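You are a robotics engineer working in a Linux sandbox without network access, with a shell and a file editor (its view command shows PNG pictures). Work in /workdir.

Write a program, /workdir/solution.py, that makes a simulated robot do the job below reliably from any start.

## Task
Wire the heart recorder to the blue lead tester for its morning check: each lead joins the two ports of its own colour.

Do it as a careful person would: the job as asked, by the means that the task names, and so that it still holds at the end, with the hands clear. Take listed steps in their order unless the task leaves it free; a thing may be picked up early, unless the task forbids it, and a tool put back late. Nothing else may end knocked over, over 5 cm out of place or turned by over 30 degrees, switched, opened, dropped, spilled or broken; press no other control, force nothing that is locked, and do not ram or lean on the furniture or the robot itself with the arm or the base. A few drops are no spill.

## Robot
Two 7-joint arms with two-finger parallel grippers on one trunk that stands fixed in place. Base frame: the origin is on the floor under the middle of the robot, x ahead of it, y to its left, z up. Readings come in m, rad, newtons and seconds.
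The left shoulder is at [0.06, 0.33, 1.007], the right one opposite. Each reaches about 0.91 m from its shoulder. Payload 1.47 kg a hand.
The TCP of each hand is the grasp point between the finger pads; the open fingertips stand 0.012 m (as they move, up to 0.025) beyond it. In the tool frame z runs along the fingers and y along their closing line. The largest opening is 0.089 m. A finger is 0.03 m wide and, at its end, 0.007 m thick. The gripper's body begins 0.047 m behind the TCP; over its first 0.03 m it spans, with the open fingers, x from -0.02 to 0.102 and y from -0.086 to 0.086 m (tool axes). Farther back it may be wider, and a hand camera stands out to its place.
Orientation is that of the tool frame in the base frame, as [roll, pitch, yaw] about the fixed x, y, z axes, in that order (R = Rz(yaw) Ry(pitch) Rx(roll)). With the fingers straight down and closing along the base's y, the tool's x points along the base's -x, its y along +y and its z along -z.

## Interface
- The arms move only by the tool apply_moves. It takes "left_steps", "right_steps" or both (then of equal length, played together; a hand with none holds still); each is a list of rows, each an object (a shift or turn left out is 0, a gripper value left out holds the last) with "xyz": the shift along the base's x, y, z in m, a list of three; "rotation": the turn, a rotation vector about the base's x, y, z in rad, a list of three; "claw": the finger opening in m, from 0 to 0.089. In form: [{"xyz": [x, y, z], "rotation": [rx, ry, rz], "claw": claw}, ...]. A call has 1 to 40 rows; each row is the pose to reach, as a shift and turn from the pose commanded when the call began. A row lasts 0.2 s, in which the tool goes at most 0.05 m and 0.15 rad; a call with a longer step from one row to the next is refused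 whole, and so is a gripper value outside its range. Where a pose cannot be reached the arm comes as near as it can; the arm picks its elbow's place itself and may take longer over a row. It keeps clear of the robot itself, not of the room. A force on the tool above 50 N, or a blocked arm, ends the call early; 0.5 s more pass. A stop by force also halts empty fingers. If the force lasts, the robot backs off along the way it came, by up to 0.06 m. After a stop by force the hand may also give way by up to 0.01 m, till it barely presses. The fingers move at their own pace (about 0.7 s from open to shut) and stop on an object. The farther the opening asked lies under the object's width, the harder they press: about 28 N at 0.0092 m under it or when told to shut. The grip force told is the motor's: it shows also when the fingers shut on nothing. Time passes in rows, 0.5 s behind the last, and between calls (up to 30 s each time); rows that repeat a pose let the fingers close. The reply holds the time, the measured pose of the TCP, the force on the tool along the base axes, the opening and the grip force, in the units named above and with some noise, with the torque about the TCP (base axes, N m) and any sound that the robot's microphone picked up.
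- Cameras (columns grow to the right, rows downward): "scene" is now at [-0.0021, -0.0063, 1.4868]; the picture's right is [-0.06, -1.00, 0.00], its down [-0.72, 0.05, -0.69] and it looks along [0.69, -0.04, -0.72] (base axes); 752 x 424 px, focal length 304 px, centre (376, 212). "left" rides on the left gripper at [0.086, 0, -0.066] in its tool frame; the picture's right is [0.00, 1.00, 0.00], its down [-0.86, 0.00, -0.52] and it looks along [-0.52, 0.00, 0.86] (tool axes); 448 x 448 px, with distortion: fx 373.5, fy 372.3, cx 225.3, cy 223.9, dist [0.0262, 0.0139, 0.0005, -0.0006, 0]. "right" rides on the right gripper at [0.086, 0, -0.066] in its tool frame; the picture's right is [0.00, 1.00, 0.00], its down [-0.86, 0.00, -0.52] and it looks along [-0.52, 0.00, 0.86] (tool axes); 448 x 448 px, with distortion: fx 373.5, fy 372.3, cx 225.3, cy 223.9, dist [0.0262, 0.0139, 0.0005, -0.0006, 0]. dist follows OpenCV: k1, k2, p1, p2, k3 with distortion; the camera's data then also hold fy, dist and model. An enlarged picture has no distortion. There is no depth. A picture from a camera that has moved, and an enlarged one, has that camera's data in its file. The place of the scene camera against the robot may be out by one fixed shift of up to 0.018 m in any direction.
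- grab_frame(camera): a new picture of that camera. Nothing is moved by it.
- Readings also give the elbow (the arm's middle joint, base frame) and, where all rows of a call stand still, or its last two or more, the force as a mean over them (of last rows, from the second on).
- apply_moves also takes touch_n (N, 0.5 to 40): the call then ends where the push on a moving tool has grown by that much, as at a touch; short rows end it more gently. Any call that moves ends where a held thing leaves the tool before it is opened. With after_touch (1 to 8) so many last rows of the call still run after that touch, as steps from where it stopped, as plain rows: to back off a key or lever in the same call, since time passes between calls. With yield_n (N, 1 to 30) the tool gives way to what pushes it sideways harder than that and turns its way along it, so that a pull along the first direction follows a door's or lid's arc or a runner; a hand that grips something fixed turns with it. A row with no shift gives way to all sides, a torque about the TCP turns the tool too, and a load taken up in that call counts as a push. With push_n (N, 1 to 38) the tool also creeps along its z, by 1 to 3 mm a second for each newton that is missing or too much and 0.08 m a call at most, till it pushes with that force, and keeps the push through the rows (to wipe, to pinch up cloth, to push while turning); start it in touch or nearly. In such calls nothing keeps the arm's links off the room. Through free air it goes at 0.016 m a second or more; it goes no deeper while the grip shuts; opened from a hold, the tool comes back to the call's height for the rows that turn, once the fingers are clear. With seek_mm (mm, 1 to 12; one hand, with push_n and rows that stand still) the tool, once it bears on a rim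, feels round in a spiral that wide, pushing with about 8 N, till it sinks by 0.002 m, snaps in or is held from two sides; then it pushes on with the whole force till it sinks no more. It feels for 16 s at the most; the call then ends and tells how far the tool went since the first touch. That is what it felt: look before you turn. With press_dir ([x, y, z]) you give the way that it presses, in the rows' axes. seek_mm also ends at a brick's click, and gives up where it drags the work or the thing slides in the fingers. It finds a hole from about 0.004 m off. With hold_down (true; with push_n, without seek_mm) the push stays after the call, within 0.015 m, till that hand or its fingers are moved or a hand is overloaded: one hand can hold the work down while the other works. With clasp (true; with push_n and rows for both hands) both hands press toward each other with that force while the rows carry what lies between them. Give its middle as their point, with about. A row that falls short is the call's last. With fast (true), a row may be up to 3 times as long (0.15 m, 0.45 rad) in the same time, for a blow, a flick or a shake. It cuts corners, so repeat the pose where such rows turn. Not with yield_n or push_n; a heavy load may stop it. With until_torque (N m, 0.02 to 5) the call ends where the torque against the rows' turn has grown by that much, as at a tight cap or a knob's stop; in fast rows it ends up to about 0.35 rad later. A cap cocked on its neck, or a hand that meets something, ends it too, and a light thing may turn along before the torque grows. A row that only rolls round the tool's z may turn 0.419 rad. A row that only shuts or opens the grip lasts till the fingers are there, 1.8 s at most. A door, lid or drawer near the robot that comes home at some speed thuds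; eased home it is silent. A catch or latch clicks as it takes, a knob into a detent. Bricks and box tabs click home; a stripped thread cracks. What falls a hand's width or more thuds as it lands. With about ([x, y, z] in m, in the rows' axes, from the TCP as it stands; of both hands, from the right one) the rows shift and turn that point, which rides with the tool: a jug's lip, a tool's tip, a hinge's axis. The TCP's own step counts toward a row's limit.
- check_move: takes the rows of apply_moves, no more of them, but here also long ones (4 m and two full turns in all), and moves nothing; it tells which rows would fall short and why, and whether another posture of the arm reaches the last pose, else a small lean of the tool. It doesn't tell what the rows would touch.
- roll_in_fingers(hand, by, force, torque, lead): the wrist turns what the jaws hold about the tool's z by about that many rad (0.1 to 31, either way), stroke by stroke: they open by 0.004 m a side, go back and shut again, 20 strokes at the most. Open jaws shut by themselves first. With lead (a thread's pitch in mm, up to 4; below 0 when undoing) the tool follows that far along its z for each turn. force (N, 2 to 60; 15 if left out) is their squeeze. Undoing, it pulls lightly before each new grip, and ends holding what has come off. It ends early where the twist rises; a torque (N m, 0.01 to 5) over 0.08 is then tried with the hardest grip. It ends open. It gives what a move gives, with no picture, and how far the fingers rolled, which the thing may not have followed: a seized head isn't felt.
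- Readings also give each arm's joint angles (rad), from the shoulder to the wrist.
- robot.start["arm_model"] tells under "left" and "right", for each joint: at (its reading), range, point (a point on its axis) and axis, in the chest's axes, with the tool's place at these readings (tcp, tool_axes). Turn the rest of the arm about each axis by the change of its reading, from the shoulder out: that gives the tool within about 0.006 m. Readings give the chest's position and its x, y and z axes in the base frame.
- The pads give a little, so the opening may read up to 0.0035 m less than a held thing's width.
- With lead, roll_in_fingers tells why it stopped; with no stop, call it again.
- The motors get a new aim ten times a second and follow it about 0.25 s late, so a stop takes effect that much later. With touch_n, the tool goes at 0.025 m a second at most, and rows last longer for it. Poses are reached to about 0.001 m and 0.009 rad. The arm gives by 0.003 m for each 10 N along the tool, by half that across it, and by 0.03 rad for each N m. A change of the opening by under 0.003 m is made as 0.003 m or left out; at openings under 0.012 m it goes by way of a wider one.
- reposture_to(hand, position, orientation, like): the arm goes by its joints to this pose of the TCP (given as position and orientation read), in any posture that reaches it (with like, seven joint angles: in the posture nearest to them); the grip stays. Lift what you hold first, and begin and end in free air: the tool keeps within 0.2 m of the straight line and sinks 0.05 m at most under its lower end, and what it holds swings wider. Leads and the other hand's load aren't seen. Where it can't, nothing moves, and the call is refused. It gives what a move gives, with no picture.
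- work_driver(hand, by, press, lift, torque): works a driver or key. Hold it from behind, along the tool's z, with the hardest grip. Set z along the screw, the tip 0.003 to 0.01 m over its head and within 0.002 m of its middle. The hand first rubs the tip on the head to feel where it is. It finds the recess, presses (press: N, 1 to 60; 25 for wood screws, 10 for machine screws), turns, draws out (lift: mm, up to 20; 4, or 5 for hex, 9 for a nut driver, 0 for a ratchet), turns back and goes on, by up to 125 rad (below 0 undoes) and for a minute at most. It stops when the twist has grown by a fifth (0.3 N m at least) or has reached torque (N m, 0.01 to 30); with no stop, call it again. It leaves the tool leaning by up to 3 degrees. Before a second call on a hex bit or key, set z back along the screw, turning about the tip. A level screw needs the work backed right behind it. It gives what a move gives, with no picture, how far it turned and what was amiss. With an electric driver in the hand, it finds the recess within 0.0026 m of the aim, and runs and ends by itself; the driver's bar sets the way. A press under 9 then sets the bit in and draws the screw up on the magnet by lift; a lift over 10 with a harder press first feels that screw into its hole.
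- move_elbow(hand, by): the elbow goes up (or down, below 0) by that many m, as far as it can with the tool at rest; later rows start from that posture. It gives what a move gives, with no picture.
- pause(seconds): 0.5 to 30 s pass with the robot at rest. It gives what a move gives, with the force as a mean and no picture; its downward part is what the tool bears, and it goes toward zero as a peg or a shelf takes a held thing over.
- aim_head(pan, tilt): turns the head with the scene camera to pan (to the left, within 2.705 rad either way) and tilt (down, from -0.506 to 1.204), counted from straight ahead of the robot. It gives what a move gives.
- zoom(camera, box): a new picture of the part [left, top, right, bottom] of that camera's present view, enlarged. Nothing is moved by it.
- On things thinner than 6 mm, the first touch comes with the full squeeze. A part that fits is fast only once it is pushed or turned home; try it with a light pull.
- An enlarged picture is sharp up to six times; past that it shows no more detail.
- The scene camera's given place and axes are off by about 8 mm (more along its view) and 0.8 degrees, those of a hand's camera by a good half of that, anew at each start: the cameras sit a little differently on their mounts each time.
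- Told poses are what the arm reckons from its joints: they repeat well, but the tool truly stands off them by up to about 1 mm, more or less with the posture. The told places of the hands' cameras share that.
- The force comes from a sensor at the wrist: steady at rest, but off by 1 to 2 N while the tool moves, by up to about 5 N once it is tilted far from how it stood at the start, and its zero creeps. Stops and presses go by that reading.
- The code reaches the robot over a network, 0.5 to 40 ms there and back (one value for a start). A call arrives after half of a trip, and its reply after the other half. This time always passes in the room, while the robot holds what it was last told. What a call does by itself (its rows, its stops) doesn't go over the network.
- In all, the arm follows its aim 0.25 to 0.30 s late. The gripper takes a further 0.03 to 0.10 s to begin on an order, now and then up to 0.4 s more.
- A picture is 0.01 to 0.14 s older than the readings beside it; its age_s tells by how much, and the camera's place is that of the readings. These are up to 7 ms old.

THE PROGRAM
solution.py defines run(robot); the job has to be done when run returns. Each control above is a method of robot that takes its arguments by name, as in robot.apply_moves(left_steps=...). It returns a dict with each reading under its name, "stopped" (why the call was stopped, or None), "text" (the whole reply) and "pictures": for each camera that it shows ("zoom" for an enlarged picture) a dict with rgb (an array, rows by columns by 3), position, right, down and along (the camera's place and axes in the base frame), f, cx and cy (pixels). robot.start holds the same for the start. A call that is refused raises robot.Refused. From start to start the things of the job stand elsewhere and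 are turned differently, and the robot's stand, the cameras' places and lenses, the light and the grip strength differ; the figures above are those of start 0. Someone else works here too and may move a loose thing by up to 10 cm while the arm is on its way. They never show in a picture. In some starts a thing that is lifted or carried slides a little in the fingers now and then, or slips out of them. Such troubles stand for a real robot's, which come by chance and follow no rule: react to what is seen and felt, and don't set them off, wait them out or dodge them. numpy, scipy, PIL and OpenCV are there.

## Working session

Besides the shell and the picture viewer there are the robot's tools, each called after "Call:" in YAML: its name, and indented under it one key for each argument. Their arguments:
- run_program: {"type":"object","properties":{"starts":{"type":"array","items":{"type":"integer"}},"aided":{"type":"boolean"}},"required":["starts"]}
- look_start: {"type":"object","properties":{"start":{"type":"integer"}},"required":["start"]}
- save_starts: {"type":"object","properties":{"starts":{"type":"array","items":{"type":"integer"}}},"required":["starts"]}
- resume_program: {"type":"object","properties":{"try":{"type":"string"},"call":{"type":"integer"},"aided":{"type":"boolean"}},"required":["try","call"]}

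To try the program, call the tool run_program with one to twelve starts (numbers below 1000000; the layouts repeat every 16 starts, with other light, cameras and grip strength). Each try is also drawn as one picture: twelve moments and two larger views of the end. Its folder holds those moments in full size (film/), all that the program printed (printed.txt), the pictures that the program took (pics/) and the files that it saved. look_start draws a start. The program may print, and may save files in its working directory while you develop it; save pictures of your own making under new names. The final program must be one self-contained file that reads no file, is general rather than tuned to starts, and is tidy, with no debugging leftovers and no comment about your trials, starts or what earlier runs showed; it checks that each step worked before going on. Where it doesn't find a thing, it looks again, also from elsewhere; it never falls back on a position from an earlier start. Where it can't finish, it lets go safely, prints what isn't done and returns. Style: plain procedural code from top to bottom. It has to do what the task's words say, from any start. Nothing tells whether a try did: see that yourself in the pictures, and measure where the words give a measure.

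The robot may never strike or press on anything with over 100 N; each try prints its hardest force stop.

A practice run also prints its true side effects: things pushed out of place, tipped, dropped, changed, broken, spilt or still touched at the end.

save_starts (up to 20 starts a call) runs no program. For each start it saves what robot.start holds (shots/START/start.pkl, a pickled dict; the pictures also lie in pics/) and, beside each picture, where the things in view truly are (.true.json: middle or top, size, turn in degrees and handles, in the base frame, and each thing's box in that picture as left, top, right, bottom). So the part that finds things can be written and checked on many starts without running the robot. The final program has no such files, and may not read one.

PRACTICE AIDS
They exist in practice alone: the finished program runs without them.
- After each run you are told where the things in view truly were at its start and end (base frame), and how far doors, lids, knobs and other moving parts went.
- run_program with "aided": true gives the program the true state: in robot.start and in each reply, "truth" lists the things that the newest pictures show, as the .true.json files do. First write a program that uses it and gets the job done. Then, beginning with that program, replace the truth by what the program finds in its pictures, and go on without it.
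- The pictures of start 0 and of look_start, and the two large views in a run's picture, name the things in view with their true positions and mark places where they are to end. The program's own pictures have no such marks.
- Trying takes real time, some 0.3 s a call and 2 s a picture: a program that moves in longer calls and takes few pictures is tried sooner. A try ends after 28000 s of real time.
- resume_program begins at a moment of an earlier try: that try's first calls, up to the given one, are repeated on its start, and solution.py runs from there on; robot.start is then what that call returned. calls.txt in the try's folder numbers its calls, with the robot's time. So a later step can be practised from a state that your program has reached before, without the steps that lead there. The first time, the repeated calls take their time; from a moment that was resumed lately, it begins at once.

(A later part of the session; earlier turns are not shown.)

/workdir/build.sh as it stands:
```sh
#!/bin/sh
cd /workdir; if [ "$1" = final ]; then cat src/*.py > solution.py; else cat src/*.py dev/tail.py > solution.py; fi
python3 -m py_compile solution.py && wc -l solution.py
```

```bash
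cd /workdir && cat src/30_camera.py src/40_panels.py
```

```text
# ---------------------------------------------------------------- the hand's camera

def view_from(picture):
    """A picture as logarithms of its colours, with its camera's data."""
    return {"log": np.log(picture["rgb"].astype(np.float32) + 6), "position": np.array(picture["position"]),
            "axes": np.array([picture["right"], picture["down"], picture["along"]]).T,
            "focal": np.array([picture["f"], picture.get("fy", picture["f"])]),
            "centre": np.array([picture["cx"], picture["cy"]]) - 0.5, "dist": picture.get("dist", np.zeros(5))}


def take_view(job):
    return view_from(job["robot"].grab_frame(camera="right")["pictures"]["right"])


def project(mount, view, points):
    """Pixels of points. `mount` is how the camera sits off its told place: a shift and a turn in its axes."""
    turn = Rotation.from_rotvec(mount[3:]).as_matrix()
    local = (points - view["position"] - view["axes"] @ mount[:3]) @ (view["axes"] @ turn)
    x, y = np.moveaxis(local[..., :2] / np.maximum(local[..., 2:], 1e-3), -1, 0)
    k1, k2, p1, p2, _ = view["dist"]
    square = np.minimum(x * x + y * y, 2)
    gain = 1 + square * (k1 + k2 * square) + 2 * (p1 * y + p2 * x)
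    return np.stack([x * gain + p2 * square, y * gain + p1 * square], -1) * view["focal"] + view["centre"]


def colours_at(job, view, points):
    """Log colours seen at a 2-D array of points; NaN outside the picture."""
    pixels = project(job["mount"], view, points).astype(np.float32)
    return cv2.remap(view["log"], pixels, None, cv2.INTER_LINEAR, borderValue=(np.nan,) * 3)


def grid(origin, first, second):
    """The points origin + first[i] + second[j]."""
    return origin + first[:, None] + second[None, :]


def steps(direction, reach, step):
    """Evenly spaced shifts along a direction, to either side of zero."""
    count = round(reach / step)
    return np.outer(np.arange(-count, count + 1) * step, direction)


def outline_scores(job, view, centres, outline, margin):
    """For each place of a grid and each colour, up to 1: how well a patch of that colour has this outline.

    The outline is a list of points from its centre, each with the direction out of the patch.
    """
    total = np.zeros(centres.shape[:2] + (len(COLOURS),), np.float32)
    for point, outward in outline:
        inner, outer = (colours_at(job, view, centres + point + way * margin * outward) for way in (-1, 1))
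        total += np.tanh(np.nan_to_num(inner - outer) @ TINTS)
    return total / len(outline)


def fit_outline(job, view, centre, plane, reach, outline, colour):
    """Slide an outline in a plane onto a patch of that colour. Gives its centre and its score."""
    for reach, step, margin in ((reach, 0.001, 0.0018), (0.002, 0.00025, 0.001)):
        centres = grid(centre, steps(plane[0], reach, step), steps(plane[1], reach, step))
        scores = outline_scores(job, view, centres, outline, margin)[..., COLOURS.index(colour)]
        if scores.max() < 0.05:
            return centre, 0
        near = np.linalg.norm(centres - centres.reshape(-1, 3)[scores.argmax()], axis=-1) < 2 * margin
        weights = np.maximum(scores - 0.85 * scores.max(), 0) * near
        centre = np.tensordot(weights, centres, 2) / weights.sum()
    return centre, scores.max()


def fingertip_sighting(job, view):
    """Where the tips of the shut fingers are, and the pixel at which they show."""
    position, tool = tool_pose(job)
    right, down, _ = view["axes"].T
    outline = [(side * 0.0065 * right + back * down, side * right) for side in (-1, 1) for back in (0.002, 0.003, 0.004)]
    outline += [(side * across * right, -down) for side in (-1, 1) for across in (0.003, 0.004, 0.005)]
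    seen, _ = fit_outline(job, view, position + tool @ FINGERTIP, (right, down), 0.016, outline, "black")
    return view, position + tool @ FINGERTIP, project(job["mount"], view, seen)


# ---------------------------------------------------------------- finding the ports

def disc_outline(heading, count):
    angles = (np.arange(count) + 0.5) * 2 * np.pi / count
    spokes = [level_axes(heading) @ [0, np.cos(angle), np.sin(angle)] for angle in angles]
    return [(DISC_RADIUS * spoke, spoke) for spoke in spokes]


def port_place(panel, colour):
    return panel["middle"] + level_axes(panel["heading"])[:, 1] * (1.5 - panel["order"].index(colour)) * PORT_PITCH


def outward(job, panel):
    """The way from the other device to this one: 1 to the left, -1 to the right."""
    return 1 if panel is job["panels"][0] else -1


def search_panels(job, views, middle, reach, headings, orders):
    """Rows of four discs, in one of these orders of colours, around a place: the best first."""
    found = []
    for heading in headings:
        ahead, left, _ = level_axes(heading).T
        centres = grid(middle, steps(ahead, reach[0], 0.0015), steps(-left, reach[1] + 1.5 * PORT_PITCH, PORT_PITCH / 14))
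        scores = np.max([outline_scores(job, view, centres, disc_outline(heading, 8), 0.003) for view in views], axis=0)
        width = scores.shape[1] - 3 * 14
        for order in orders:
            rows = np.mean([scores[:, 14 * slot:14 * slot + width, COLOURS.index(colour)]
                            for slot, colour in enumerate(order)], axis=0)
            for _ in range(2):
                i, j = np.unravel_index(rows.argmax(), rows.shape)
                found.append({"score": rows[i, j], "middle": centres[i, j + 21], "heading": heading, "order": order})
                rows[:, max(0, j - 50):j + 50] = -1
    return sorted(found, key=lambda panel: -panel["score"])


def disc_sightings(job, view, panel):
    """The pixel of each of the panel's discs that shows clearly, by its colour."""
    plane = (UP, level_axes(panel["heading"])[:, 1])
    outline = disc_outline(panel["heading"], 32)
    fits = {colour: fit_outline(job, view, port_place(panel, colour), plane, 0.009, outline, colour) for colour in COLOURS}
    return {colour: project(job["mount"], view, centre) for colour, (centre, score) in fits.items() if score > 0.3}


def moved_panel(panel, change):
    return dict(panel, middle=panel["middle"] + [change[0], change[1], 0], heading=panel["heading"] + change[2])


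def calibrate(job, views, fingertips):
    """Fit the camera's mount, the ports' height and both panels to all that the views show."""
    discs = [(view, number, colour, pixel) for view in views for number, panel in enumerate(job["panels"])
             for colour, pixel in disc_sightings(job, view, panel).items()]

    def misfit(unknown):
        mount, rise = unknown[:6], unknown[6] * UP
        panels = [moved_panel(panel, change) for panel, change in zip(job["panels"], unknown[7:].reshape(-1, 3))]
        errors = [project(mount, view, port_place(panels[number], colour) + rise) - pixel
                  for view, number, colour, pixel in discs]
        errors += [3 * (project(mount, view, place) - pixel) for view, place, pixel in fingertips]
        return np.concatenate(errors + [mount[:3] / 0.004, mount[3:] / 0.008])

    unknown = least_squares(misfit, np.r_[job["mount"], np.zeros(7)], loss="soft_l1", x_scale=0.001).x
    job["mount"] = unknown[:6]
    job["bench"] += unknown[6]
    for panel, change in zip(job["panels"], unknown[7:].reshape(-1, 3)):
        panel.update(moved_panel(panel, change))
        panel["middle"][2] += unknown[6]


def refit_panel(job, views, panel, colour=None):
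    """Follow a small shift of the panel, minding one port above all. Tells the colours of the discs seen."""
    discs = [(view, name, pixel) for view in views for name, pixel in disc_sightings(job, view, panel).items()]

    def misfit(change):
        errors = [(project(job["mount"], view, port_place(moved_panel(panel, change), name)) - pixel)
                  * (5 if name == colour else 0.5) for view, name, pixel in discs]
        return np.concatenate(errors + [change / [0.02, 0.02, 0.02]])

    panel.update(moved_panel(panel, least_squares(misfit, np.zeros(3), loss="soft_l1", x_scale=0.001).x))
    return [name for _, name, _ in discs]


def track_panel(job, views, panel):
    """Search around the panel's last place, and follow it if it has been moved. Tells if it had."""
    headings = panel["heading"] + np.radians(np.arange(-20, 21, 5))
    best = search_panels(job, views, panel["middle"], (0.11, 0.11), headings, [panel["order"]])[0]
    same = search_panels(job, views, panel["middle"], (0.003, 0.003), [panel["heading"]], [panel["order"]])[0]
    if best["score"] < max(0.45, same["score"] + 0.12):
        return False
    panel.update(best)
    refit_panel(job, views, panel)
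    return True


def find_panels(job):
    """Look over the bench for both rows of ports, look at each from near and calibrate. Tells if both were found."""
    headings, orders = np.radians(np.arange(-32, 33, 4)), list(itertools.permutations(COLOURS))
    views, panels, fingertips = [], [], []
    for stations in (((0.51, 0.01), (0.51, -0.13), (0.51, -0.27)), ((0.58, -0.27), (0.58, -0.06), (0.58, 0.15)),
                     ((0.44, 0.15), (0.44, -0.06), (0.44, -0.27))):
        views += [take_view(job) for x, y in stations if travel(job, np.array([x, y, job["bench"] + 0.25]), 0)]
        if views:
            found = search_panels(job, views, np.array([0.72, -0.1, job["bench"] + PORT_HEIGHT]), (0.15, 0.4), headings, orders)
            panels = [found[0], next(panel for panel in found if abs(panel["middle"][1] - found[0]["middle"][1]) > 0.16)]
            if panels[1]["score"] > 0.55:
                break
    else:
        return False
    job["panels"] = sorted(panels, key=lambda panel: -panel["middle"][1])
    job["right bound"] = min(job["right bound"], job["panels"][1]["middle"][1] - 1.5 * PORT_PITCH - 0.13)
    set_claw(job, 0)
    blueness = []
    for panel in job["panels"]:
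        axes = level_axes(panel["heading"])
        for shift in ((-0.14, 0, 0.10), (-0.17, 0, 0.15), (-0.14, 0.05, 0.15)):
            if travel(job, panel["middle"] + axes @ shift, panel["heading"]):
                break
        views.append(take_view(job))
        fingertips.append(fingertip_sighting(job, views[-1]))
        panel.update(search_panels(job, views[-1:], panel["middle"], (0.11, 0.11), headings, orders)[0], plugged={})
        rim = colours_at(job, views[-1], grid(panel["middle"] + 0.040 * UP, steps(UP, 0.003, 0.001), steps(axes[:, 1], 0.08, 0.002)))
        blueness.append(np.nanmedian(rim[..., 2] - rim[..., 0]))
    for panel, blue in zip(job["panels"], blueness):
        if blue == max(blueness):
            panel.update(name="tester", size=TESTER_SIZE, push=LIGHT_PUSH)
        else:
            panel.update(name="recorder", size=RECORDER_SIZE, push=PUSH)
    if min(panel["score"] for panel in job["panels"]) < 0.55:
        return False
    calibrate(job, views, fingertips)
    return True
```

```bash
cd /workdir && rm -rf src_v8 && cp -r src src_v8 && ./build.sh
```

```text
1533 solution.py
```

Call:
run_program:
  starts: [100,76,79,48,49,50]

```text
start 100: the program ran to its end; ended at 1352 s after 669 calls; force stops 0; side effects: none; picture: runs/040_start100/film.png
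truly, at the start (base frame, m): green lead middle [0.561, -0.173, 0.742]; green plug middle [0.55, 0.023, 0.746], turned 9.0 degrees; green plug middle [0.572, -0.369, 0.746], turned 10.0 degrees; white lead middle [0.565, 0.006, 0.742]; white plug middle [0.534, 0.2, 0.746], turned 12.0 degrees; white plug middle [0.582, -0.189, 0.746], turned 13.0 degrees; red lead middle [0.656, -0.163, 0.743]; red plug middle [0.629, 0.031, 0.746], turned 12.0 degrees; red plug middle [0.663, -0.357, 0.746], turned 14.0 degrees; black lead middle [0.619, -0.027, 0.743]; black plug middle [0.59, 0.159, 0.746], turned 16.0 degrees; black plug middle [0.634, -0.216, 0.746], turned -5.0 degrees; lead tester middle [0.815, -0.231, 0.782], turned -114.0 degrees; round tape measure middle [0.6, 0.23, 0.749], turned -90.0 degrees
truly, at the end (base frame, m): green lead middle [0.603, -0.132, 0.764]; green plug middle [0.67, -0.016, 0.782], turned -68.0 degrees; white lead middle [0.627, -0.058, 0.765]; white plug middle [0.669, 0.068, 0.782], turned 61.0 degrees; white plug middle [0.748, -0.179, 0.782], turned -114.0 degrees; red lead middle [0.602, -0.141, 0.76]; red plug middle [0.671, -0.058, 0.782], turned -87.0 degrees; black lead middle [0.632, -0.042, 0.757]; black plug middle [0.67, 0.026, 0.782], turned 99.0 degrees; black plug middle [0.765, -0.141, 0.782], turned -116.0 degrees; round tape measure middle [0.6, 0.23, 0.749], turned -90.0 degrees; thick memo pad middle [0.695, 0.223, 0.748], turned -87.0 degrees; rounds card middle [0.645, 0.328, 0.797], turned 180.0 degrees; heart recorder middle [0.802, 0.006, 0.783], turned -89.0 degrees; desk file holder middle [0.645, 0.37, 0.76], turned -90.0 degrees; small ward tablet middle [0.645, 0.405, 0.802], turned 180.0 degrees
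Done: each lead joins the two ports of its colour.

start 76: the program ran to its end; ended at 1322 s after 645 calls; force stops 0; side effects: none; picture: runs/040_start76/film.png
truly, at the start (base frame, m): green lead middle [0.571, -0.2, 0.744]; green plug middle [0.542, -0.013, 0.749], turned -34.0 degrees; green plug middle [0.59, -0.392, 0.746], turned 45.0 degrees; white lead middle [0.553, -0.09, 0.743]; white plug middle [0.552, 0.105, 0.746], turned 21.0 degrees; white plug middle [0.563, -0.286, 0.746], turned 7.0 degrees; red lead middle [0.625, -0.074, 0.742]; red plug middle [0.624, 0.122, 0.746], turned 6.0 degrees; red plug middle [0.626, -0.27, 0.746], turned 6.0 degrees; black lead middle [0.658, -0.078, 0.742]; black plug middle [0.658, 0.118, 0.746], turned 5.0 degrees; black plug middle [0.658, -0.274, 0.746], turned 6.0 degrees; round tape measure middle [0.6, 0.23, 0.749], turned -90.0 degrees; rounds card middle [0.645, 0.328, 0.797], turned 180.0 degrees; thick memo pad middle [0.695, 0.223, 0.748], turned -87.0 degrees; small ward tablet middle [0.645, 0.405, 0.802], turned 180.0 degrees
truly, at the end (base frame, m): green lead middle [0.624, -0.131, 0.76]; green plug middle [0.68, 0.006, 0.782], turned 83.0 degrees; white lead middle [0.626, -0.049, 0.759]; white plug middle [0.682, 0.09, 0.782], turned -87.0 degrees; red lead middle [0.618, -0.11, 0.761]; red plug middle [0.679, -0.035, 0.782], turned -80.0 degrees; black lead middle [0.608, -0.049, 0.76]; black plug middle [0.681, 0.049, 0.782], turned 84.0 degrees; round tape measure middle [0.6, 0.23, 0.749], turned -90.0 degrees; thick memo pad middle [0.695, 0.223, 0.748], turned -87.0 degrees; rounds card middle [0.645, 0.328, 0.797], turned 180.0 degrees; heart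 recorder middle [0.813, 0.025, 0.783], turned -91.0 degrees; desk file holder middle [0.645, 0.37, 0.76], turned -90.0 degrees; small ward tablet middle [0.645, 0.405, 0.802], turned 180.0 degrees; chart marker middle [0.791, 0.295, 0.758], turned -90.0 degrees
Done: each lead joins the two ports of its colour.

start 79: the program ran to its end; ended at 1259 s after 635 calls; force stops 0; side effects: none; picture: runs/040_start79/film.png
truly, at the start (base frame, m): green lead middle [0.565, -0.233, 0.742]; green plug middle [0.551, -0.038, 0.746], turned 13.0 degrees; green plug middle [0.601, -0.427, 0.746], turned 13.0 degrees; white lead middle [0.592, -0.045, 0.744]; white plug middle [0.601, 0.149, 0.746], turned -2.0 degrees; white plug middle [0.574, -0.238, 0.746], turned 173.0 degrees; red lead middle [0.599, -0.101, 0.743]; red plug middle [0.569, 0.087, 0.746], turned 9.0 degrees; red plug middle [0.616, -0.293, 0.746], turned 15.0 degrees; black lead middle [0.657, -0.067, 0.742]; black plug middle [0.648, 0.128, 0.746], turned 8.0 degrees; black plug middle [0.666, -0.263, 0.746], turned 9.0 degrees; round tape measure middle [0.6, 0.23, 0.749], turned -90.0 degrees; rounds card middle [0.645, 0.328, 0.797], turned 180.0 degrees
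truly, at the end (base frame, m): green lead middle [0.616, -0.138, 0.768]; green plug middle [0.682, 0.007, 0.782], turned 85.0 degrees; green plug middle [0.702, -0.267, 0.782], turned 97.0 degrees; white lead middle [0.612, -0.052, 0.766]; white plug middle [0.686, 0.09, 0.782], turned -86.0 degrees; white plug middle [0.7, -0.183, 0.782], turned -95.0 degrees; red lead middle [0.602, -0.124, 0.765]; red plug middle [0.68, -0.035, 0.782], turned -93.0 degrees; red plug middle [0.701, -0.225, 0.782], turned -93.0 degrees; black lead middle [0.601, -0.039, 0.766]; black plug middle [0.684, 0.049, 0.782], turned 84.0 degrees; black plug middle [0.698, -0.141, 0.782], turned 95.0 degrees; lead tester middle [0.783, -0.202, 0.783], turned -88.0 degrees; small ward tablet middle [0.645, 0.405, 0.802], turned 180.0 degrees
Done: each lead joins the two ports of its colour.

start 48: the program ran to its end; ended at 1243 s after 649 calls; force stops 0; side effects: none; picture: runs/040_start48/film.png
truly, at the start (base frame, m): green lead middle [0.546, -0.152, 0.742]; green plug middle [0.564, 0.043, 0.746], turned -119.0 degrees; green plug middle [0.529, -0.347, 0.746], turned 0.0 degrees; white lead middle [0.585, -0.051, 0.743]; white plug middle [0.576, 0.14, 0.746], turned -2.0 degrees; white plug middle [0.581, -0.241, 0.746], turned -10.0 degrees; red lead middle [0.638, -0.152, 0.743]; red plug middle [0.624, 0.042, 0.746], turned -4.0 degrees; red plug middle [0.654, -0.345, 0.746], turned 76.0 degrees; black lead middle [0.642, -0.077, 0.743]; black plug middle [0.637, 0.119, 0.746], turned 14.0 degrees; black plug middle [0.654, -0.272, 0.746], turned -23.0 degrees; lead tester middle [0.759, -0.194, 0.782], turned -94.0 degrees; round tape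 measure middle [0.6, 0.23, 0.749], turned -90.0 degrees
truly, at the end (base frame, m): green lead middle [0.597, -0.126, 0.764]; green plug middle [0.684, 0.007, 0.782], turned 88.0 degrees; green plug middle [0.673, -0.251, 0.782], turned -99.0 degrees; white lead middle [0.598, -0.043, 0.765]; white plug middle [0.682, 0.09, 0.781], turned -74.0 degrees; white plug middle [0.679, -0.167, 0.782], turned 94.0 degrees; red lead middle [0.589, -0.124, 0.761]; red plug middle [0.684, -0.035, 0.782], turned 92.0 degrees; red plug middle [0.676, -0.209, 0.782], turned 84.0 degrees; black lead middle [0.618, -0.041, 0.77]; black plug middle [0.683, 0.049, 0.782], turned -88.0 degrees; black plug middle [0.682, -0.125, 0.782], turned -96.0 degrees; lead tester middle [0.76, -0.194, 0.783], turned -94.0 degrees; small ward tablet middle [0.645, 0.405, 0.802], turned -180.0 degrees
Done: each lead joins the two ports of its colour.

start 49: the program ran to its end; ended at 1156 s after 586 calls; force stops 0; side effects: none; picture: runs/040_start49/film.png
truly, at the start (base frame, m): green lead middle [0.558, -0.301, 0.742]; green plug middle [0.565, -0.108, 0.746], turned -2.0 degrees; green plug middle [0.563, -0.495, 0.746], turned 8.0 degrees; white lead middle [0.596, -0.225, 0.742]; white plug middle [0.584, -0.03, 0.746], turned 5.0 degrees; white plug middle [0.595, -0.418, 0.746], turned -3.0 degrees; red lead middle [0.641, -0.352, 0.742]; red plug middle [0.614, -0.157, 0.746], turned 14.0 degrees; red plug middle [0.667, -0.546, 0.746], turned 14.0 degrees; black lead middle [0.618, -0.113, 0.742]; black plug middle [0.544, 0.069, 0.746], turned 24.0 degrees; black plug middle [0.672, -0.301, 0.746], turned 24.0 degrees; round tape measure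 middle [0.6, 0.08, 0.749], turned -90.0 degrees; rounds card middle [0.645, 0.178, 0.797], turned 180.0 degrees; thick memo pad middle [0.695, 0.073, 0.748], turned -87.0 degrees; small ward tablet middle [0.645, 0.255, 0.802], turned 180.0 degrees
truly, at the end (base frame, m): green lead middle [0.619, -0.28, 0.764]; green plug middle [0.706, -0.144, 0.782], turned -81.0 degrees; green plug middle [0.701, -0.404, 0.782], turned 90.0 degrees; white lead middle [0.625, -0.2, 0.766]; white plug middle [0.701, -0.061, 0.781], turned -77.0 degrees; white plug middle [0.708, -0.321, 0.782], turned 88.0 degrees; red lead middle [0.614, -0.279, 0.76]; red plug middle [0.708, -0.186, 0.782], turned 68.0 degrees; red plug middle [0.705, -0.363, 0.782], turned 88.0 degrees; black lead middle [0.61, -0.188, 0.759]; black plug middle [0.704, -0.102, 0.782], turned 87.0 degrees; black plug middle [0.712, -0.279, 0.782], turned 91.0 degrees; lead tester middle [0.788, -0.348, 0.783], turned -95.0 degrees; orange clipboard pen flap middle [0.588, 0.46, 0.793], turned to 90.0 degrees (shut 0.0, open 91.0)
truly, parts that move: orange clipboard pen flap turns from 0 (shut) to 91 (open) degrees: 90 at the start, 90 to 90 on the way, 90 at the end
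Done: each lead joins the two ports of its colour.

start 50: the program ran to its end; ended at 1249 s after 604 calls; force stops 0; side effects: none; picture: runs/040_start50/film.png
truly, at the start (base frame, m): green lead middle [0.669, -0.386, 0.742]; green plug middle [0.669, -0.19, 0.746], turned 6.0 degrees; green plug middle [0.669, -0.582, 0.746], turned 6.0 degrees; white lead middle [0.56, -0.229, 0.742]; white plug middle [0.542, -0.034, 0.746], turned 11.0 degrees; white plug middle [0.578, -0.424, 0.746], turned 11.0 degrees; red lead middle [0.633, -0.307, 0.743]; red plug middle [0.63, -0.111, 0.746], turned 4.0 degrees; red plug middle [0.632, -0.503, 0.746], turned 5.0 degrees; black lead middle [0.622, -0.192, 0.742]; black plug middle [0.595, 0.002, 0.746], turned 14.0 degrees; black plug middle [0.649, -0.386, 0.746], turned 15.0 degrees; round tape measure middle [0.6, 0.08, 0.749], turned -90.0 degrees; rounds card middle [0.645, 0.178, 0.797], turned 180.0 degrees; thick memo pad middle [0.695, 0.073, 0.748], turned -87.0 degrees; small ward tablet middle [0.645, 0.255, 0.802], turned 180.0 degrees
truly, at the end (base frame, m): green lead middle [0.616, -0.295, 0.76]; green plug middle [0.69, -0.16, 0.782], turned -85.0 degrees; white lead middle [0.62, -0.214, 0.766]; white plug middle [0.688, -0.076, 0.782], turned -68.0 degrees; red lead middle [0.623, -0.307, 0.767]; red plug middle [0.692, -0.202, 0.782], turned -80.0 degrees; black lead middle [0.608, -0.203, 0.76]; black plug middle [0.689, -0.118, 0.782], turned 66.0 degrees; black plug middle [0.722, -0.3, 0.782], turned -94.0 degrees; round tape measure middle [0.6, 0.08, 0.749], turned -90.0 degrees; thick memo pad middle [0.695, 0.073, 0.748], turned -87.0 degrees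; rounds card middle [0.645, 0.178, 0.797], turned 180.0 degrees; heart recorder middle [0.822, -0.135, 0.783], turned -88.0 degrees; desk file holder middle [0.645, 0.22, 0.76], turned -90.0 degrees; small ward tablet middle [0.645, 0.255, 0.802], turned 180.0 degrees; orange clipboard pen flap middle [0.588, 0.46, 0.793], turned to 90.0 degrees (shut 0.0, open 91.0)
truly, parts that move: orange clipboard pen flap turns from 0 (shut) to 91 (open) degrees: 90 at the start, 90 to 90 on the way, 90 at the end
Done: each lead joins the two ports of its colour.
```

```bash
cd /workdir && python3 dev/sum.py 040
```

```text
== 040_start48
   black 0.654,-0.269  #41 s.68 h-81 tw35 CABLE(0.641,-0.224) c1/21 z0.3 loose g2.0 LAY (0.555,-0.253 h-44) z-0.3
     !! high hop 3 True [0.6541, -0.3552, 0.8721]
   red   0.655,-0.343  #68 s.83 h-84 tw0 c0/8 z0.6 loose g12.4 LAY (0.618,-0.249 h-69) z12.0
   black 0.580,-0.301  #100 s.72 h-66 tw0 c0/0 z0.2 firm g12.1 p3 f-0.0 >6.5 R >3.2 ~4.9 ~5.8 ~6.3 ~6.9 ~9.2 ~9.9 * ~10.6 ~10.9 OK
   white 0.583,-0.240  #170 s.64 h-98 tw0 c2/2 z0.2 firm g12.4 p1 f1.0 >8.6 R >1.9 ~3.3 ~5.0 * ~6.1 ~7.7 OK
   red   0.602,-0.307  #229 s.78 h-84 tw0 c0/0 z0.4 firm g12.4 p1 f-0.6 >6.1 R >3.2 ~4.5 ~5.5 ~6.8 * ~8.5 ~8.9 OK
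   green 0.530,-0.345  #287 s.76 h-94 tw0 c0/0 z0.4 firm g12.4 p1 f-0.5 >5.7 R >2.8 ~5.3 ~7.1 * ~9.9 ~10.4 OK
     !! high hop 3 True [0.6484, 0.105, 0.8704]
   black 0.669,0.147  #346 s.75 h63 tw-5 CABLE-LOW(0.656,0.117) c0/19 z0.2 loose g2.0 LAY (0.597,0.120 h41) z-0.5
     !! high hop 2 True [0.5829, 0.0437, 0.8709]
   red   0.598,0.075  #376 s.80 h63 tw0 c3/3 z3.8 loose g12.1 LAY (0.627,0.082 h66) z4.1
     !! high hop 2 True [0.6151, 0.0593, 0.8709]
   red   0.630,0.091  #406 s.82 h65 tw0 c1/1 z0.7 firm g12.4 p1 f1.4 >8.6 R >3.8 ~6.9 ~8.3 * ~9.9 ~10.1 OK
   black 0.629,0.143  #469 s.73 h36 tw0 c1/1 z0.6 firm g12.4 p1 f-1.0 >6.2 R * >7.2 ~8.3 OK
     !! high hop 2 True [0.5507, 0.0086, 0.8709]
     !! high hop 3 True [0.553, 0.0342, 0.8737]
   green 0.558,0.043  #526 s.73 h79 tw-24 c1/3 z1.2 firm g12.4 p1 f-2.1 >5.0 R * >6.6 ~7.3 OK
     !! high hop 2 True [0.5332, -0.0356, 0.9106]
   white 0.571,0.124  #584 s.78 h70 tw0 c0/0 z0.7 firm g12.4 p1 f0.1 >7.1 R >3.2 ~4.5 ~5.8 ~6.8 * ~8.6 ~9.7 OK
     END t=1243.2 calls=649 real=2747 cpu=90
== 040_start49
     !! detour #16 [0.5766, -0.3336, 0.9256] None
     !! big tuck #17 2 [0.5766, -0.3336, 0.9256] [-0.93, 0.22, 1.21, 2.2, 1.94, -0.41, -1.84] [1.84, 0.12, -1.71, 2.51, 0.79, -0.05, -0.55]
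     !! high hop 5 True [0.5071, -0.2519, 0.9856]
     !! high hop 3 True [0.5071, -0.2519, 0.99]
   black 0.671,-0.299  #47 s.72 h-69 tw8 c0/1 z0.1 firm g12.6 p1 f-1.9 >4.6 R >2.0 ~3.9 ~5.7 * ~7.0 ~8.3 OK
   white 0.594,-0.415  #102 s.67 h-94 tw0 c0/0 z-0.1 firm g12.6 p1 f-1.5 >5.5 R >2.3 ~4.9 * ~6.8 ~7.6 OK
   red   0.667,-0.544  #160 s.74 h-81 tw16 c0/1 z0.5 firm g12.6 p1 f-4.4 >3.3 R >-1.1 ~0.7 ~1.6 ~2.6 ~3.9 * ~5.4 ~5.8 OK
   green 0.561,-0.493  #220 s.72 h-76 tw0 c0/0 z0.0 firm g12.6 p1 f-1.5 >4.5 R >2.7 ~4.3 ~5.8 * ~8.1 ~8.5 OK
     !! high hop 2 True [0.6112, -0.1912, 0.871]
   red   0.614,-0.156  #281 s.69 h85 tw0 c3/3 z3.9 loose g12.6 LAY (0.593,-0.164 h93) z4.4
     !! high hop 2 True [0.5904, -0.1815, 0.871]
   red   0.594,-0.147  #311 s.86 h84 tw0 c0/0 z0.7 firm g12.6 p1 f-1.6 >5.5 R >2.9 ~5.2 * ~7.3 ~7.5 OK
     !! high hop 2 True [0.5548, -0.1897, 0.9108]
   white 0.580,-0.028  #370 s.46 h86 tw0 c2/2 z3.8 loose g12.6 LAY (0.630,-0.013 h93) z4.5
     !! high hop 2 True [0.5527, -0.1389, 0.871]
   green 0.562,-0.105  #401 s.83 h75 tw0 c0/0 z0.9 firm g12.6 p1 f-1.9 >5.0 R >3.8 * ~6.8 ~7.7 OK
     !! high hop 2 True [0.5404, -0.1391, 0.9107]
   black 0.557,0.048  #459 s.72 h105 tw0 c1/1 z0.5 firm g12.6 p1 f-2.0 >5.2 R >3.2 * ~7.2 ~7.8 OK
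     !! high hop 2 True [0.5879, -0.1703, 0.9107]
   white 0.628,0.001  #519 s.49 h90 tw0 c0/0 z0.6 firm g12.6 p2 f-2.0 >4.8 R >1.4 ~3.3 ~4.5 ~6.5 * ~8.0 ~8.1 OK
     END t=1155.9 calls=586 real=2383 cpu=76
== 040_start50
     !! high hop 3 True [0.5942, -0.356, 0.8738]
     !! big tuck #37 2 [0.5939, -0.3569, 0.9307] [-1.62, 0.06, 1.53, 2.5, -0.22, -0.06, 0.1] [1.43, 0.1, -1.36, 2.41, 1.02, 0.04, -0.9]
     !! high hop 5 True [0.5027, -0.2702, 0.9907]
     !! high hop 2 True [0.5865, -0.1537, 0.9311]
   green 0.671,-0.193  #47 s.80 h90 tw-24 c4/16 z4.0 loose g12.3 LAY (0.569,-0.167 h66) z9.2
     !! high hop 2 True [0.5323, -0.2259, 0.9606]
     !! high hop 2 True [0.5668, -0.3044, 0.9312]
   red   0.631,-0.113  #82 s.86 h89 tw0 c0/1 z0.3 firm g12.3 p1 f-0.9 >6.4 R >3.0 ~4.6 ~6.4 * ~8.0 ~9.4 OK
     !! high hop 2 True [0.5653, -0.1969, 0.8717]
   green 0.570,-0.162  #145 s.72 h81 tw0 c0/0 z0.5 firm g12.0 p1 f-1.3 >4.9 R >3.3 ~5.2 * ~7.6 ~8.5 OK
     !! high hop 2 True [0.5646, -0.1766, 0.9113]
   black 0.595,0.000  #204 s.79 h98 tw0 c0/0 z0.3 firm g12.3 p1 f-1.3 >5.4 R >2.7 * ~6.4 ~7.8 OK
     !! high hop 2 True [0.5293, -0.1996, 0.9115]
   white 0.543,-0.034  #265 s.74 h96 tw0 c0/0 z0.4 firm g12.3 p1 f-0.5 >6.3 R >2.7 ~4.4 ~5.9 * ~7.9 ~8.4 OK
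   white 0.573,-0.416  #330 s.69 h-92 tw0 c2/2 z-0.5 firm g12.3 p1 f-0.6 >6.6 R >2.3 ~3.6 ~4.1 ~6.3 * ~8.0 ~8.1 OK
   red   0.644,-0.428  #389 s.70 h-108 tw8 c0/3 z-0.3 firm g12.3 p1 f0.2 >4.3 ~5.9 ~8.0 R >5.4 ~8.2 ~8.8 ~9.7 ~11.5 ~12.3 ~12.4 ~12.6 * ~12.6 ~12.6 OK
   black 0.653,-0.387  #457 s.74 h-57 tw13 CABLE(0.631,-0.358) c2/17 z-0.5 loose g2.1 LAY (0.563,-0.368 h-50) z2.1
   green 0.624,-0.467  #486 s.82 h-50 tw0 c0/0 z0.1 firm g12.3 p1 f-0.5 >6.6 R >2.0 ~3.5 ~4.6 ~5.7 ~7.8 ~9.2 * ~10.4 ~11.6 OK
   black 0.593,-0.404  #544 s.77 h-68 tw0 c0/0 z-0.4 firm g12.3 p1 f0.2 >7.3 R >3.8 ~5.9 * ~8.0 ~9.6 OK
     END t=1249.0 calls=604 real=2731 cpu=76
== 040_start76
     !! high hop 3 True [0.6478, 0.1041, 0.8708]
   black 0.660,0.114  #40 s.80 h90 tw-40 c2/14 z3.8 None g0.0
     !! high hop 3 True [0.6488, 0.0869, 0.8741]
   black 0.661,0.115  #65 s.77 h73 tw-30 CABLE(0.652,0.090) c1/19 z0.2 loose g3.2 LAY (0.544,0.136 h38) z1.9
     !! high hop 2 True [0.5432, -0.0517, 0.8713]
   green 0.543,-0.017  #97 s.64 h111 tw0 c4/4 z3.9 loose g12.0 LAY (0.591,0.052 h88) z2.3
   red   0.623,0.118  #129 s.73 h79 tw0 c0/0 z-0.0 firm g12.4 p1 f0.0 >7.5 R >3.2 ~5.1 * ~7.6 ~8.6 OK
     !! high hop 2 True [0.5863, 0.0332, 0.8713]
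   green 0.591,0.068  #190 s.75 h82 tw0 c0/0 z0.0 firm g12.4 p1 f-0.5 >6.7 R >3.2 ~5.1 ~7.2 * ~8.9 ~9.2 OK
     !! high hop 2 True [0.5367, -0.0021, 0.9111]
   black 0.565,0.177  #252 s.77 h69 tw0 c0/0 z0.0 firm g12.4 p1 f-0.7 >6.2 R >3.4 ~5.0 ~5.8 ~7.4 * ~9.2 ~9.7 OK
     !! high hop 2 True [0.5574, 0.0643, 0.8713]
   white 0.559,0.099  #315 s.53 h87 tw0 c0/0 z-0.2 firm g12.4 p1 f0.5 >7.9 R >2.5 ~3.7 ~6.0 * ~7.8 ~7.9 OK
   black 0.626,-0.198  #378 s.71 h-56 tw0 c4/4 z3.9 loose g12.4 LAY (0.646,-0.217 h-68) z4.1
   black 0.651,-0.228  #406 s.63 h-58 tw0 c0/0 z0.4 firm g12.0 p1 f1.1 >8.0 R >2.3 ~3.6 ~4.9 ~6.9 * ~8.1 ~8.8 OK
   white 0.558,-0.244  #463 s.67 h-92 tw0 c1/1 z0.4 firm g12.0 p1 f-0.2 >6.0 R >2.6 ~3.8 ~5.1 ~6.4 * ~7.8 ~8.6 OK
   red   0.629,-0.273  #523 s.72 h-89 tw0 c0/0 z0.4 firm g12.4 p1 f1.8 >8.4 R >2.9 ~4.2 ~6.1 * ~7.8 ~8.6 OK
   green 0.584,-0.294  #583 s.74 h-74 tw0 c0/0 z0.2 firm g12.4 p1 f0.9 >8.3 R >2.4 ~3.3 ~4.0 ~4.4 ~6.6 ~7.0 ~7.8 ~10.3 * ~11.5 ~11.7 OK
     END t=1321.9 calls=645 real=2910 cpu=89
== 040_start79
   black 0.666,-0.263  #40 s.72 h-86 tw32 c0/11 z0.4 loose g12.5 LAY (0.646,-0.271 h-63) z5.3
   black 0.649,-0.278  #69 s.61 h-63 tw0 c0/0 z0.4 firm g12.5 p1 f-0.4 >7.1 R >1.5 ~2.7 ~3.4 ~5.6 ~6.2 ~9.8 * ~11.0 ~11.7 OK
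   white 0.573,-0.238  #129 s.72 h-90 tw0 c3/3 z1.7 firm g12.5 p1 f0.5 >6.8 R >4.3 ~6.0 ~6.9 ~7.9 * ~9.4 ~10.5 OK
   red   0.615,-0.294  #190 s.73 h-80 tw0 c0/0 z0.2 firm g12.5 p1 f-1.2 >6.1 R >1.3 ~2.7 ~3.8 ~4.1 ~4.6 ~4.9 ~5.6 ~6.5 * ~8.1 ~8.5 OK
   green 0.601,-0.426  #251 s.71 h-81 tw0 c0/0 z0.3 firm g12.5 p1 f0.3 >7.8 R >1.2 ~2.5 ~4.0 ~4.9 ~7.1 * ~8.5 ~9.3 OK
     !! high hop 3 True [0.6494, 0.117, 0.8699]
   black 0.657,0.128  #311 s.69 h76 tw-24 c1/12 z0.4 loose g12.5 LAY (0.632,0.136 h62) z6.6
     !! high hop 2 True [0.536, -0.0603, 0.8705]
   green 0.548,-0.027  #342 s.78 h71 tw0 c4/4 z3.3 loose g12.5 LAY (0.628,0.046 h62) z4.0
     !! high hop 2 True [0.6252, 0.0171, 0.8705]
   green 0.633,0.051  #375 s.81 h76 tw-16 c0/1 z0.7 firm g12.5 p1 f-1.4 >4.6 R >3.0 ~5.9 * ~7.8 ~8.0 OK
     !! high hop 2 True [0.5635, 0.0515, 0.8705]
   red   0.565,0.086  #436 s.79 h86 tw0 c0/0 z0.3 firm g12.5 p1 f-0.8 >5.6 R >2.9 ~4.5 * ~7.7 ~8.7 OK
     !! high hop 2 True [0.5781, -0.0257, 0.91]
   black 0.636,0.142  #497 s.76 h63 tw0 c0/1 z0.3 firm g12.5 p1 f-0.7 >6.7 R >4.5 ~6.2 * ~8.4 ~9.7 OK
     !! high hop 2 True [0.5504, -0.0456, 0.9101]
   white 0.590,0.114  #560 s.59 h70 tw0 c0/0 z0.1 firm g12.0 p4 f0.8 >7.8 R * >6.8 ~8.2 OK
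     END t=1258.8 calls=635 real=2681 cpu=83
== 040_start100
     survey 6
     !! high hop 3 True [0.6287, 0.0065, 0.8721]
     !! high hop 3 True [0.6274, 0.019, 0.8731]
     !! high hop 4 True [0.626, 0.0315, 0.8741]
   red   0.629,0.029  #55 s.77 h101 tw-148 c0/23 z0.7 loose g12.4 LAY (0.542,-0.042 h-89) z3.0
     !! high hop 2 True [0.5369, -0.0744, 0.8713]
     !! big tuck #112 3 [0.5818, -0.0601, 0.8257] [0.57, 0.47, 0.01, 1.92, 2.42, -0.08, -2.37] [0.39, 0.43, 0.1, 2.33, 0.04, -0.31, -0.09]
   red   0.537,-0.039  #95 s.87 h114 tw0 c0/0 z0.2 firm g12.4 p1 f-1.7 >5.5 R >1.1 ~3.2 ~4.0 ~4.9 ~6.6 * ~8.0 ~8.3 OK
     !! high hop 2 True [0.5511, -0.0134, 0.8713]
     !! big tuck #175 2 [0.5721, -0.0119, 0.825] [0.17, 0.51, 0.52, 1.99, 1.69, -0.08, -1.98] [-0.07, 0.55, 0.67, 2.24, 0.32, -0.22, -0.74]
   green 0.551,0.022  #160 s.77 h93 tw0 c2/2 z0.2 firm g12.4 p1 f-1.5 >6.2 R >2.9 * ~6.2 ~7.3 OK
     survey 6
   white 0.534,0.198  #236 s.65 h98 tw0 c0/0 z0.0 firm g12.4 p1 f-0.8 >5.8 R >4.3 * ~8.2 ~9.0 OK
     !! high hop 2 True [0.5622, -0.0219, 0.911]
   black 0.590,0.157  #299 s.64 h98 tw-8 c0/1 z0.1 firm g12.4 p1 f-0.9 >5.5 R >2.4 ~4.1 ~5.3 ~6.2 ~7.7 * ~9.0 ~9.8 OK
   black 0.634,-0.231  #365 s.73 h-87 tw16 c0/1 z0.5 firm g12.4 p1 f-1.0 >6.1 R >3.1 ~4.0 ~4.7 ~5.8 * ~7.4 ~8.5 OK
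     !! high hop 3 True [0.673, -0.3701, 0.8725]
   red   0.671,-0.359  #427 s.72 h-82 tw0 c0/8 z0.3 loose g12.4 LAY (0.633,-0.300 h-89) z11.7
   white 0.588,-0.220  #458 s.71 h-52 tw0 c3/3 z2.2 loose g12.4 LAY (0.638,-0.248 h-64) z3.1
   white 0.643,-0.259  #487 s.82 h-64 tw0 c0/0 z-0.0 firm g12.4 p1 f0.7 >7.9 R >2.6 ~4.4 ~5.5 ~6.5 ~7.5 * ~8.9 ~9.6 OK
   red   0.648,-0.343  #550 s.81 h-69 tw0 c0/0 z0.1 firm g12.4 p2 f-0.2 >6.0 R >3.3 ~4.3 ~5.3 ~5.9 ~6.2 ~7.1 ~7.9 * ~8.9 ~9.6 OK
   green 0.563,-0.329  #616 s.65 h-78 tw0 c0/0 z0.3 firm g12.4 p1 f-0.2 >6.4 R >2.7 ~4.4 ~6.0 * ~7.8 ~9.1 OK
     END t=1352.0 calls=669 real=2728 cpu=107
```

View /workdir/runs/040_start76/film.png

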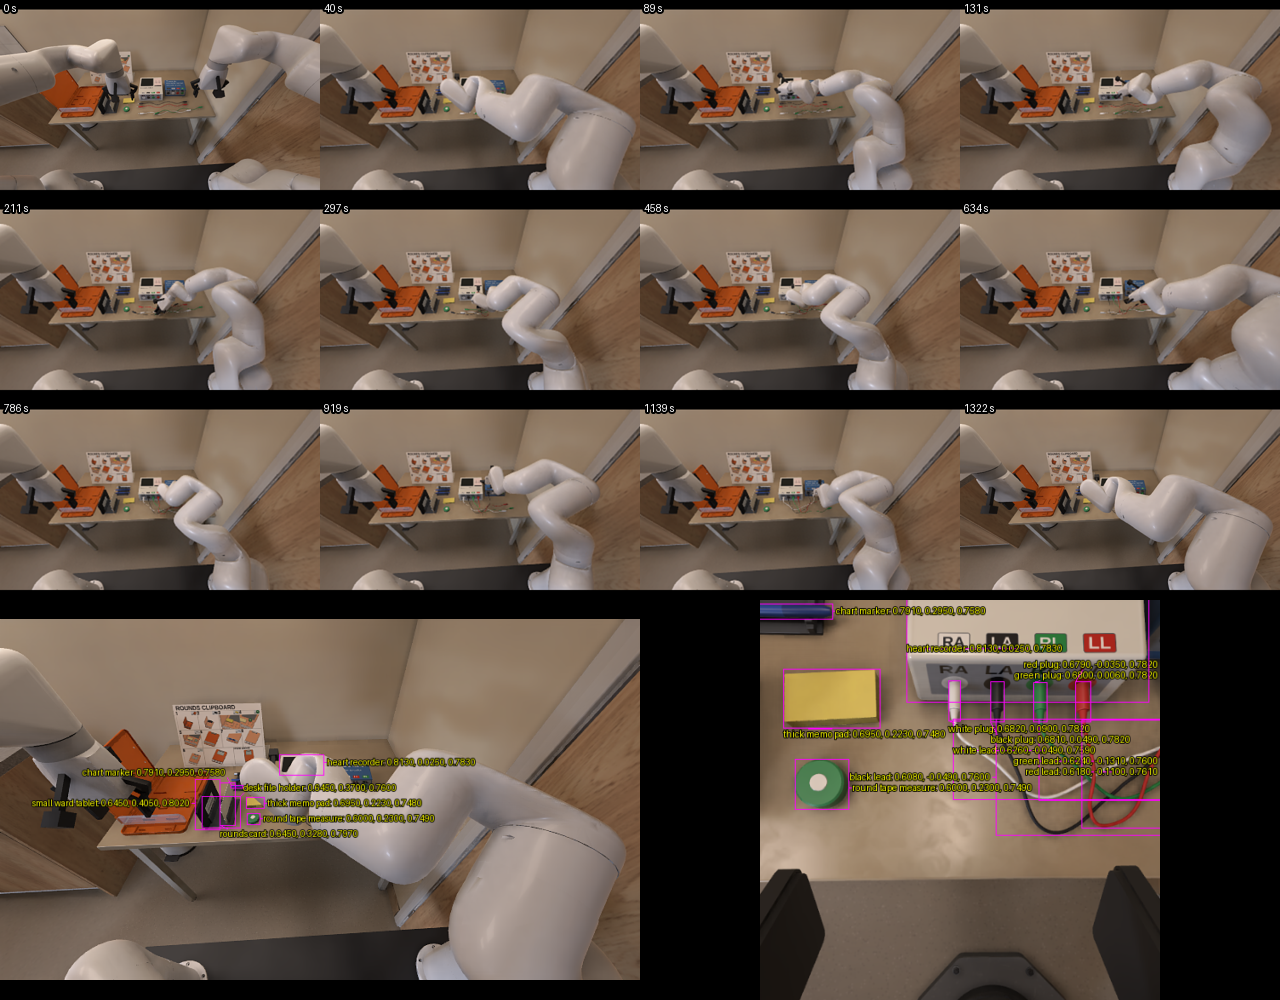

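```bash
cd /workdir && cat dev/pv.py && ls runs/040_start76/pics | tail -8 && cat > dev/last.py <<'E'
import sys,glob,cv2,numpy as np
# the last three pictures of each try, side by side
rows=[]
for d in sorted(glob.glob('/workdir/runs/%s*'%sys.argv[1]),key=lambda f:int(f.split('start')[1])):
    if len(sys.argv)>2 and d.split('start')[1] not in sys.argv[2:]: continue
    fs=sorted(glob.glob(d+'/pics/*right.png'),key=lambda f:int(f.split('/')[-1].split('_')[0]))[-3:]
    r=np.hstack([cv2.imread(f)[:300] for f in fs]); cv2.putText(r,d.split('/')[-1],(5,290),0,0.7,(0,255,255),2); rows.append(r)
cv2.imwrite('/workdir/dev/a.png',np.vstack(rows))
E
python3 dev/last.py 040 50 76 100
```

```text
import sys,glob,numpy as np,cv2
from PIL import Image
def picmap(run):
    d='/workdir/runs/'+run
    calls=[int(l.split()[0]) for l in open(d+'/calls.txt') if 'grab_frame' in l or 'zoom' in l]
    fs=sorted((f for f in glob.glob(d+'/pics/*.png') if not f.split('/')[-1].startswith('000_')),key=lambda f:int(f.split('/')[-1].split('_')[0]))
    return dict(zip(calls[-len(fs):],fs))
if __name__=='__main__':
    # pv.py run cols scale calls...
    m=picmap(sys.argv[1]); cols=int(sys.argv[2]); sc=float(sys.argv[3]); ims=[]
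    for n in map(int,sys.argv[4:]):
        k=min(m,key=lambda c:abs(c-n)); im=np.array(Image.open(m[k]).convert('RGB'))[:340]
        im=cv2.resize(im,None,fx=sc,fy=sc,interpolation=cv2.INTER_CUBIC if sc>1 else cv2.INTER_AREA); cv2.putText(im,str(k),(4,16),0,0.6,(255,255,0),2); ims.append(im)
    H=max(i.shape[0] for i in ims); W=max(i.shape[1] for i in ims); out=np.zeros(((len(ims)+cols-1)//cols*H,cols*W,3),np.uint8)
    for k,im in enumerate(ims): out[k//cols*H:k//cols*H+im.shape[0],k%cols*W:k%cols*W+im.shape[1]]=im
    Image.fromarray(out).save('/workdir/dev/a.png')
665_right.json
665_right.png
702_right.json
702_right.png
704_right.json
704_right.png
706_right.json
706_right.png
```

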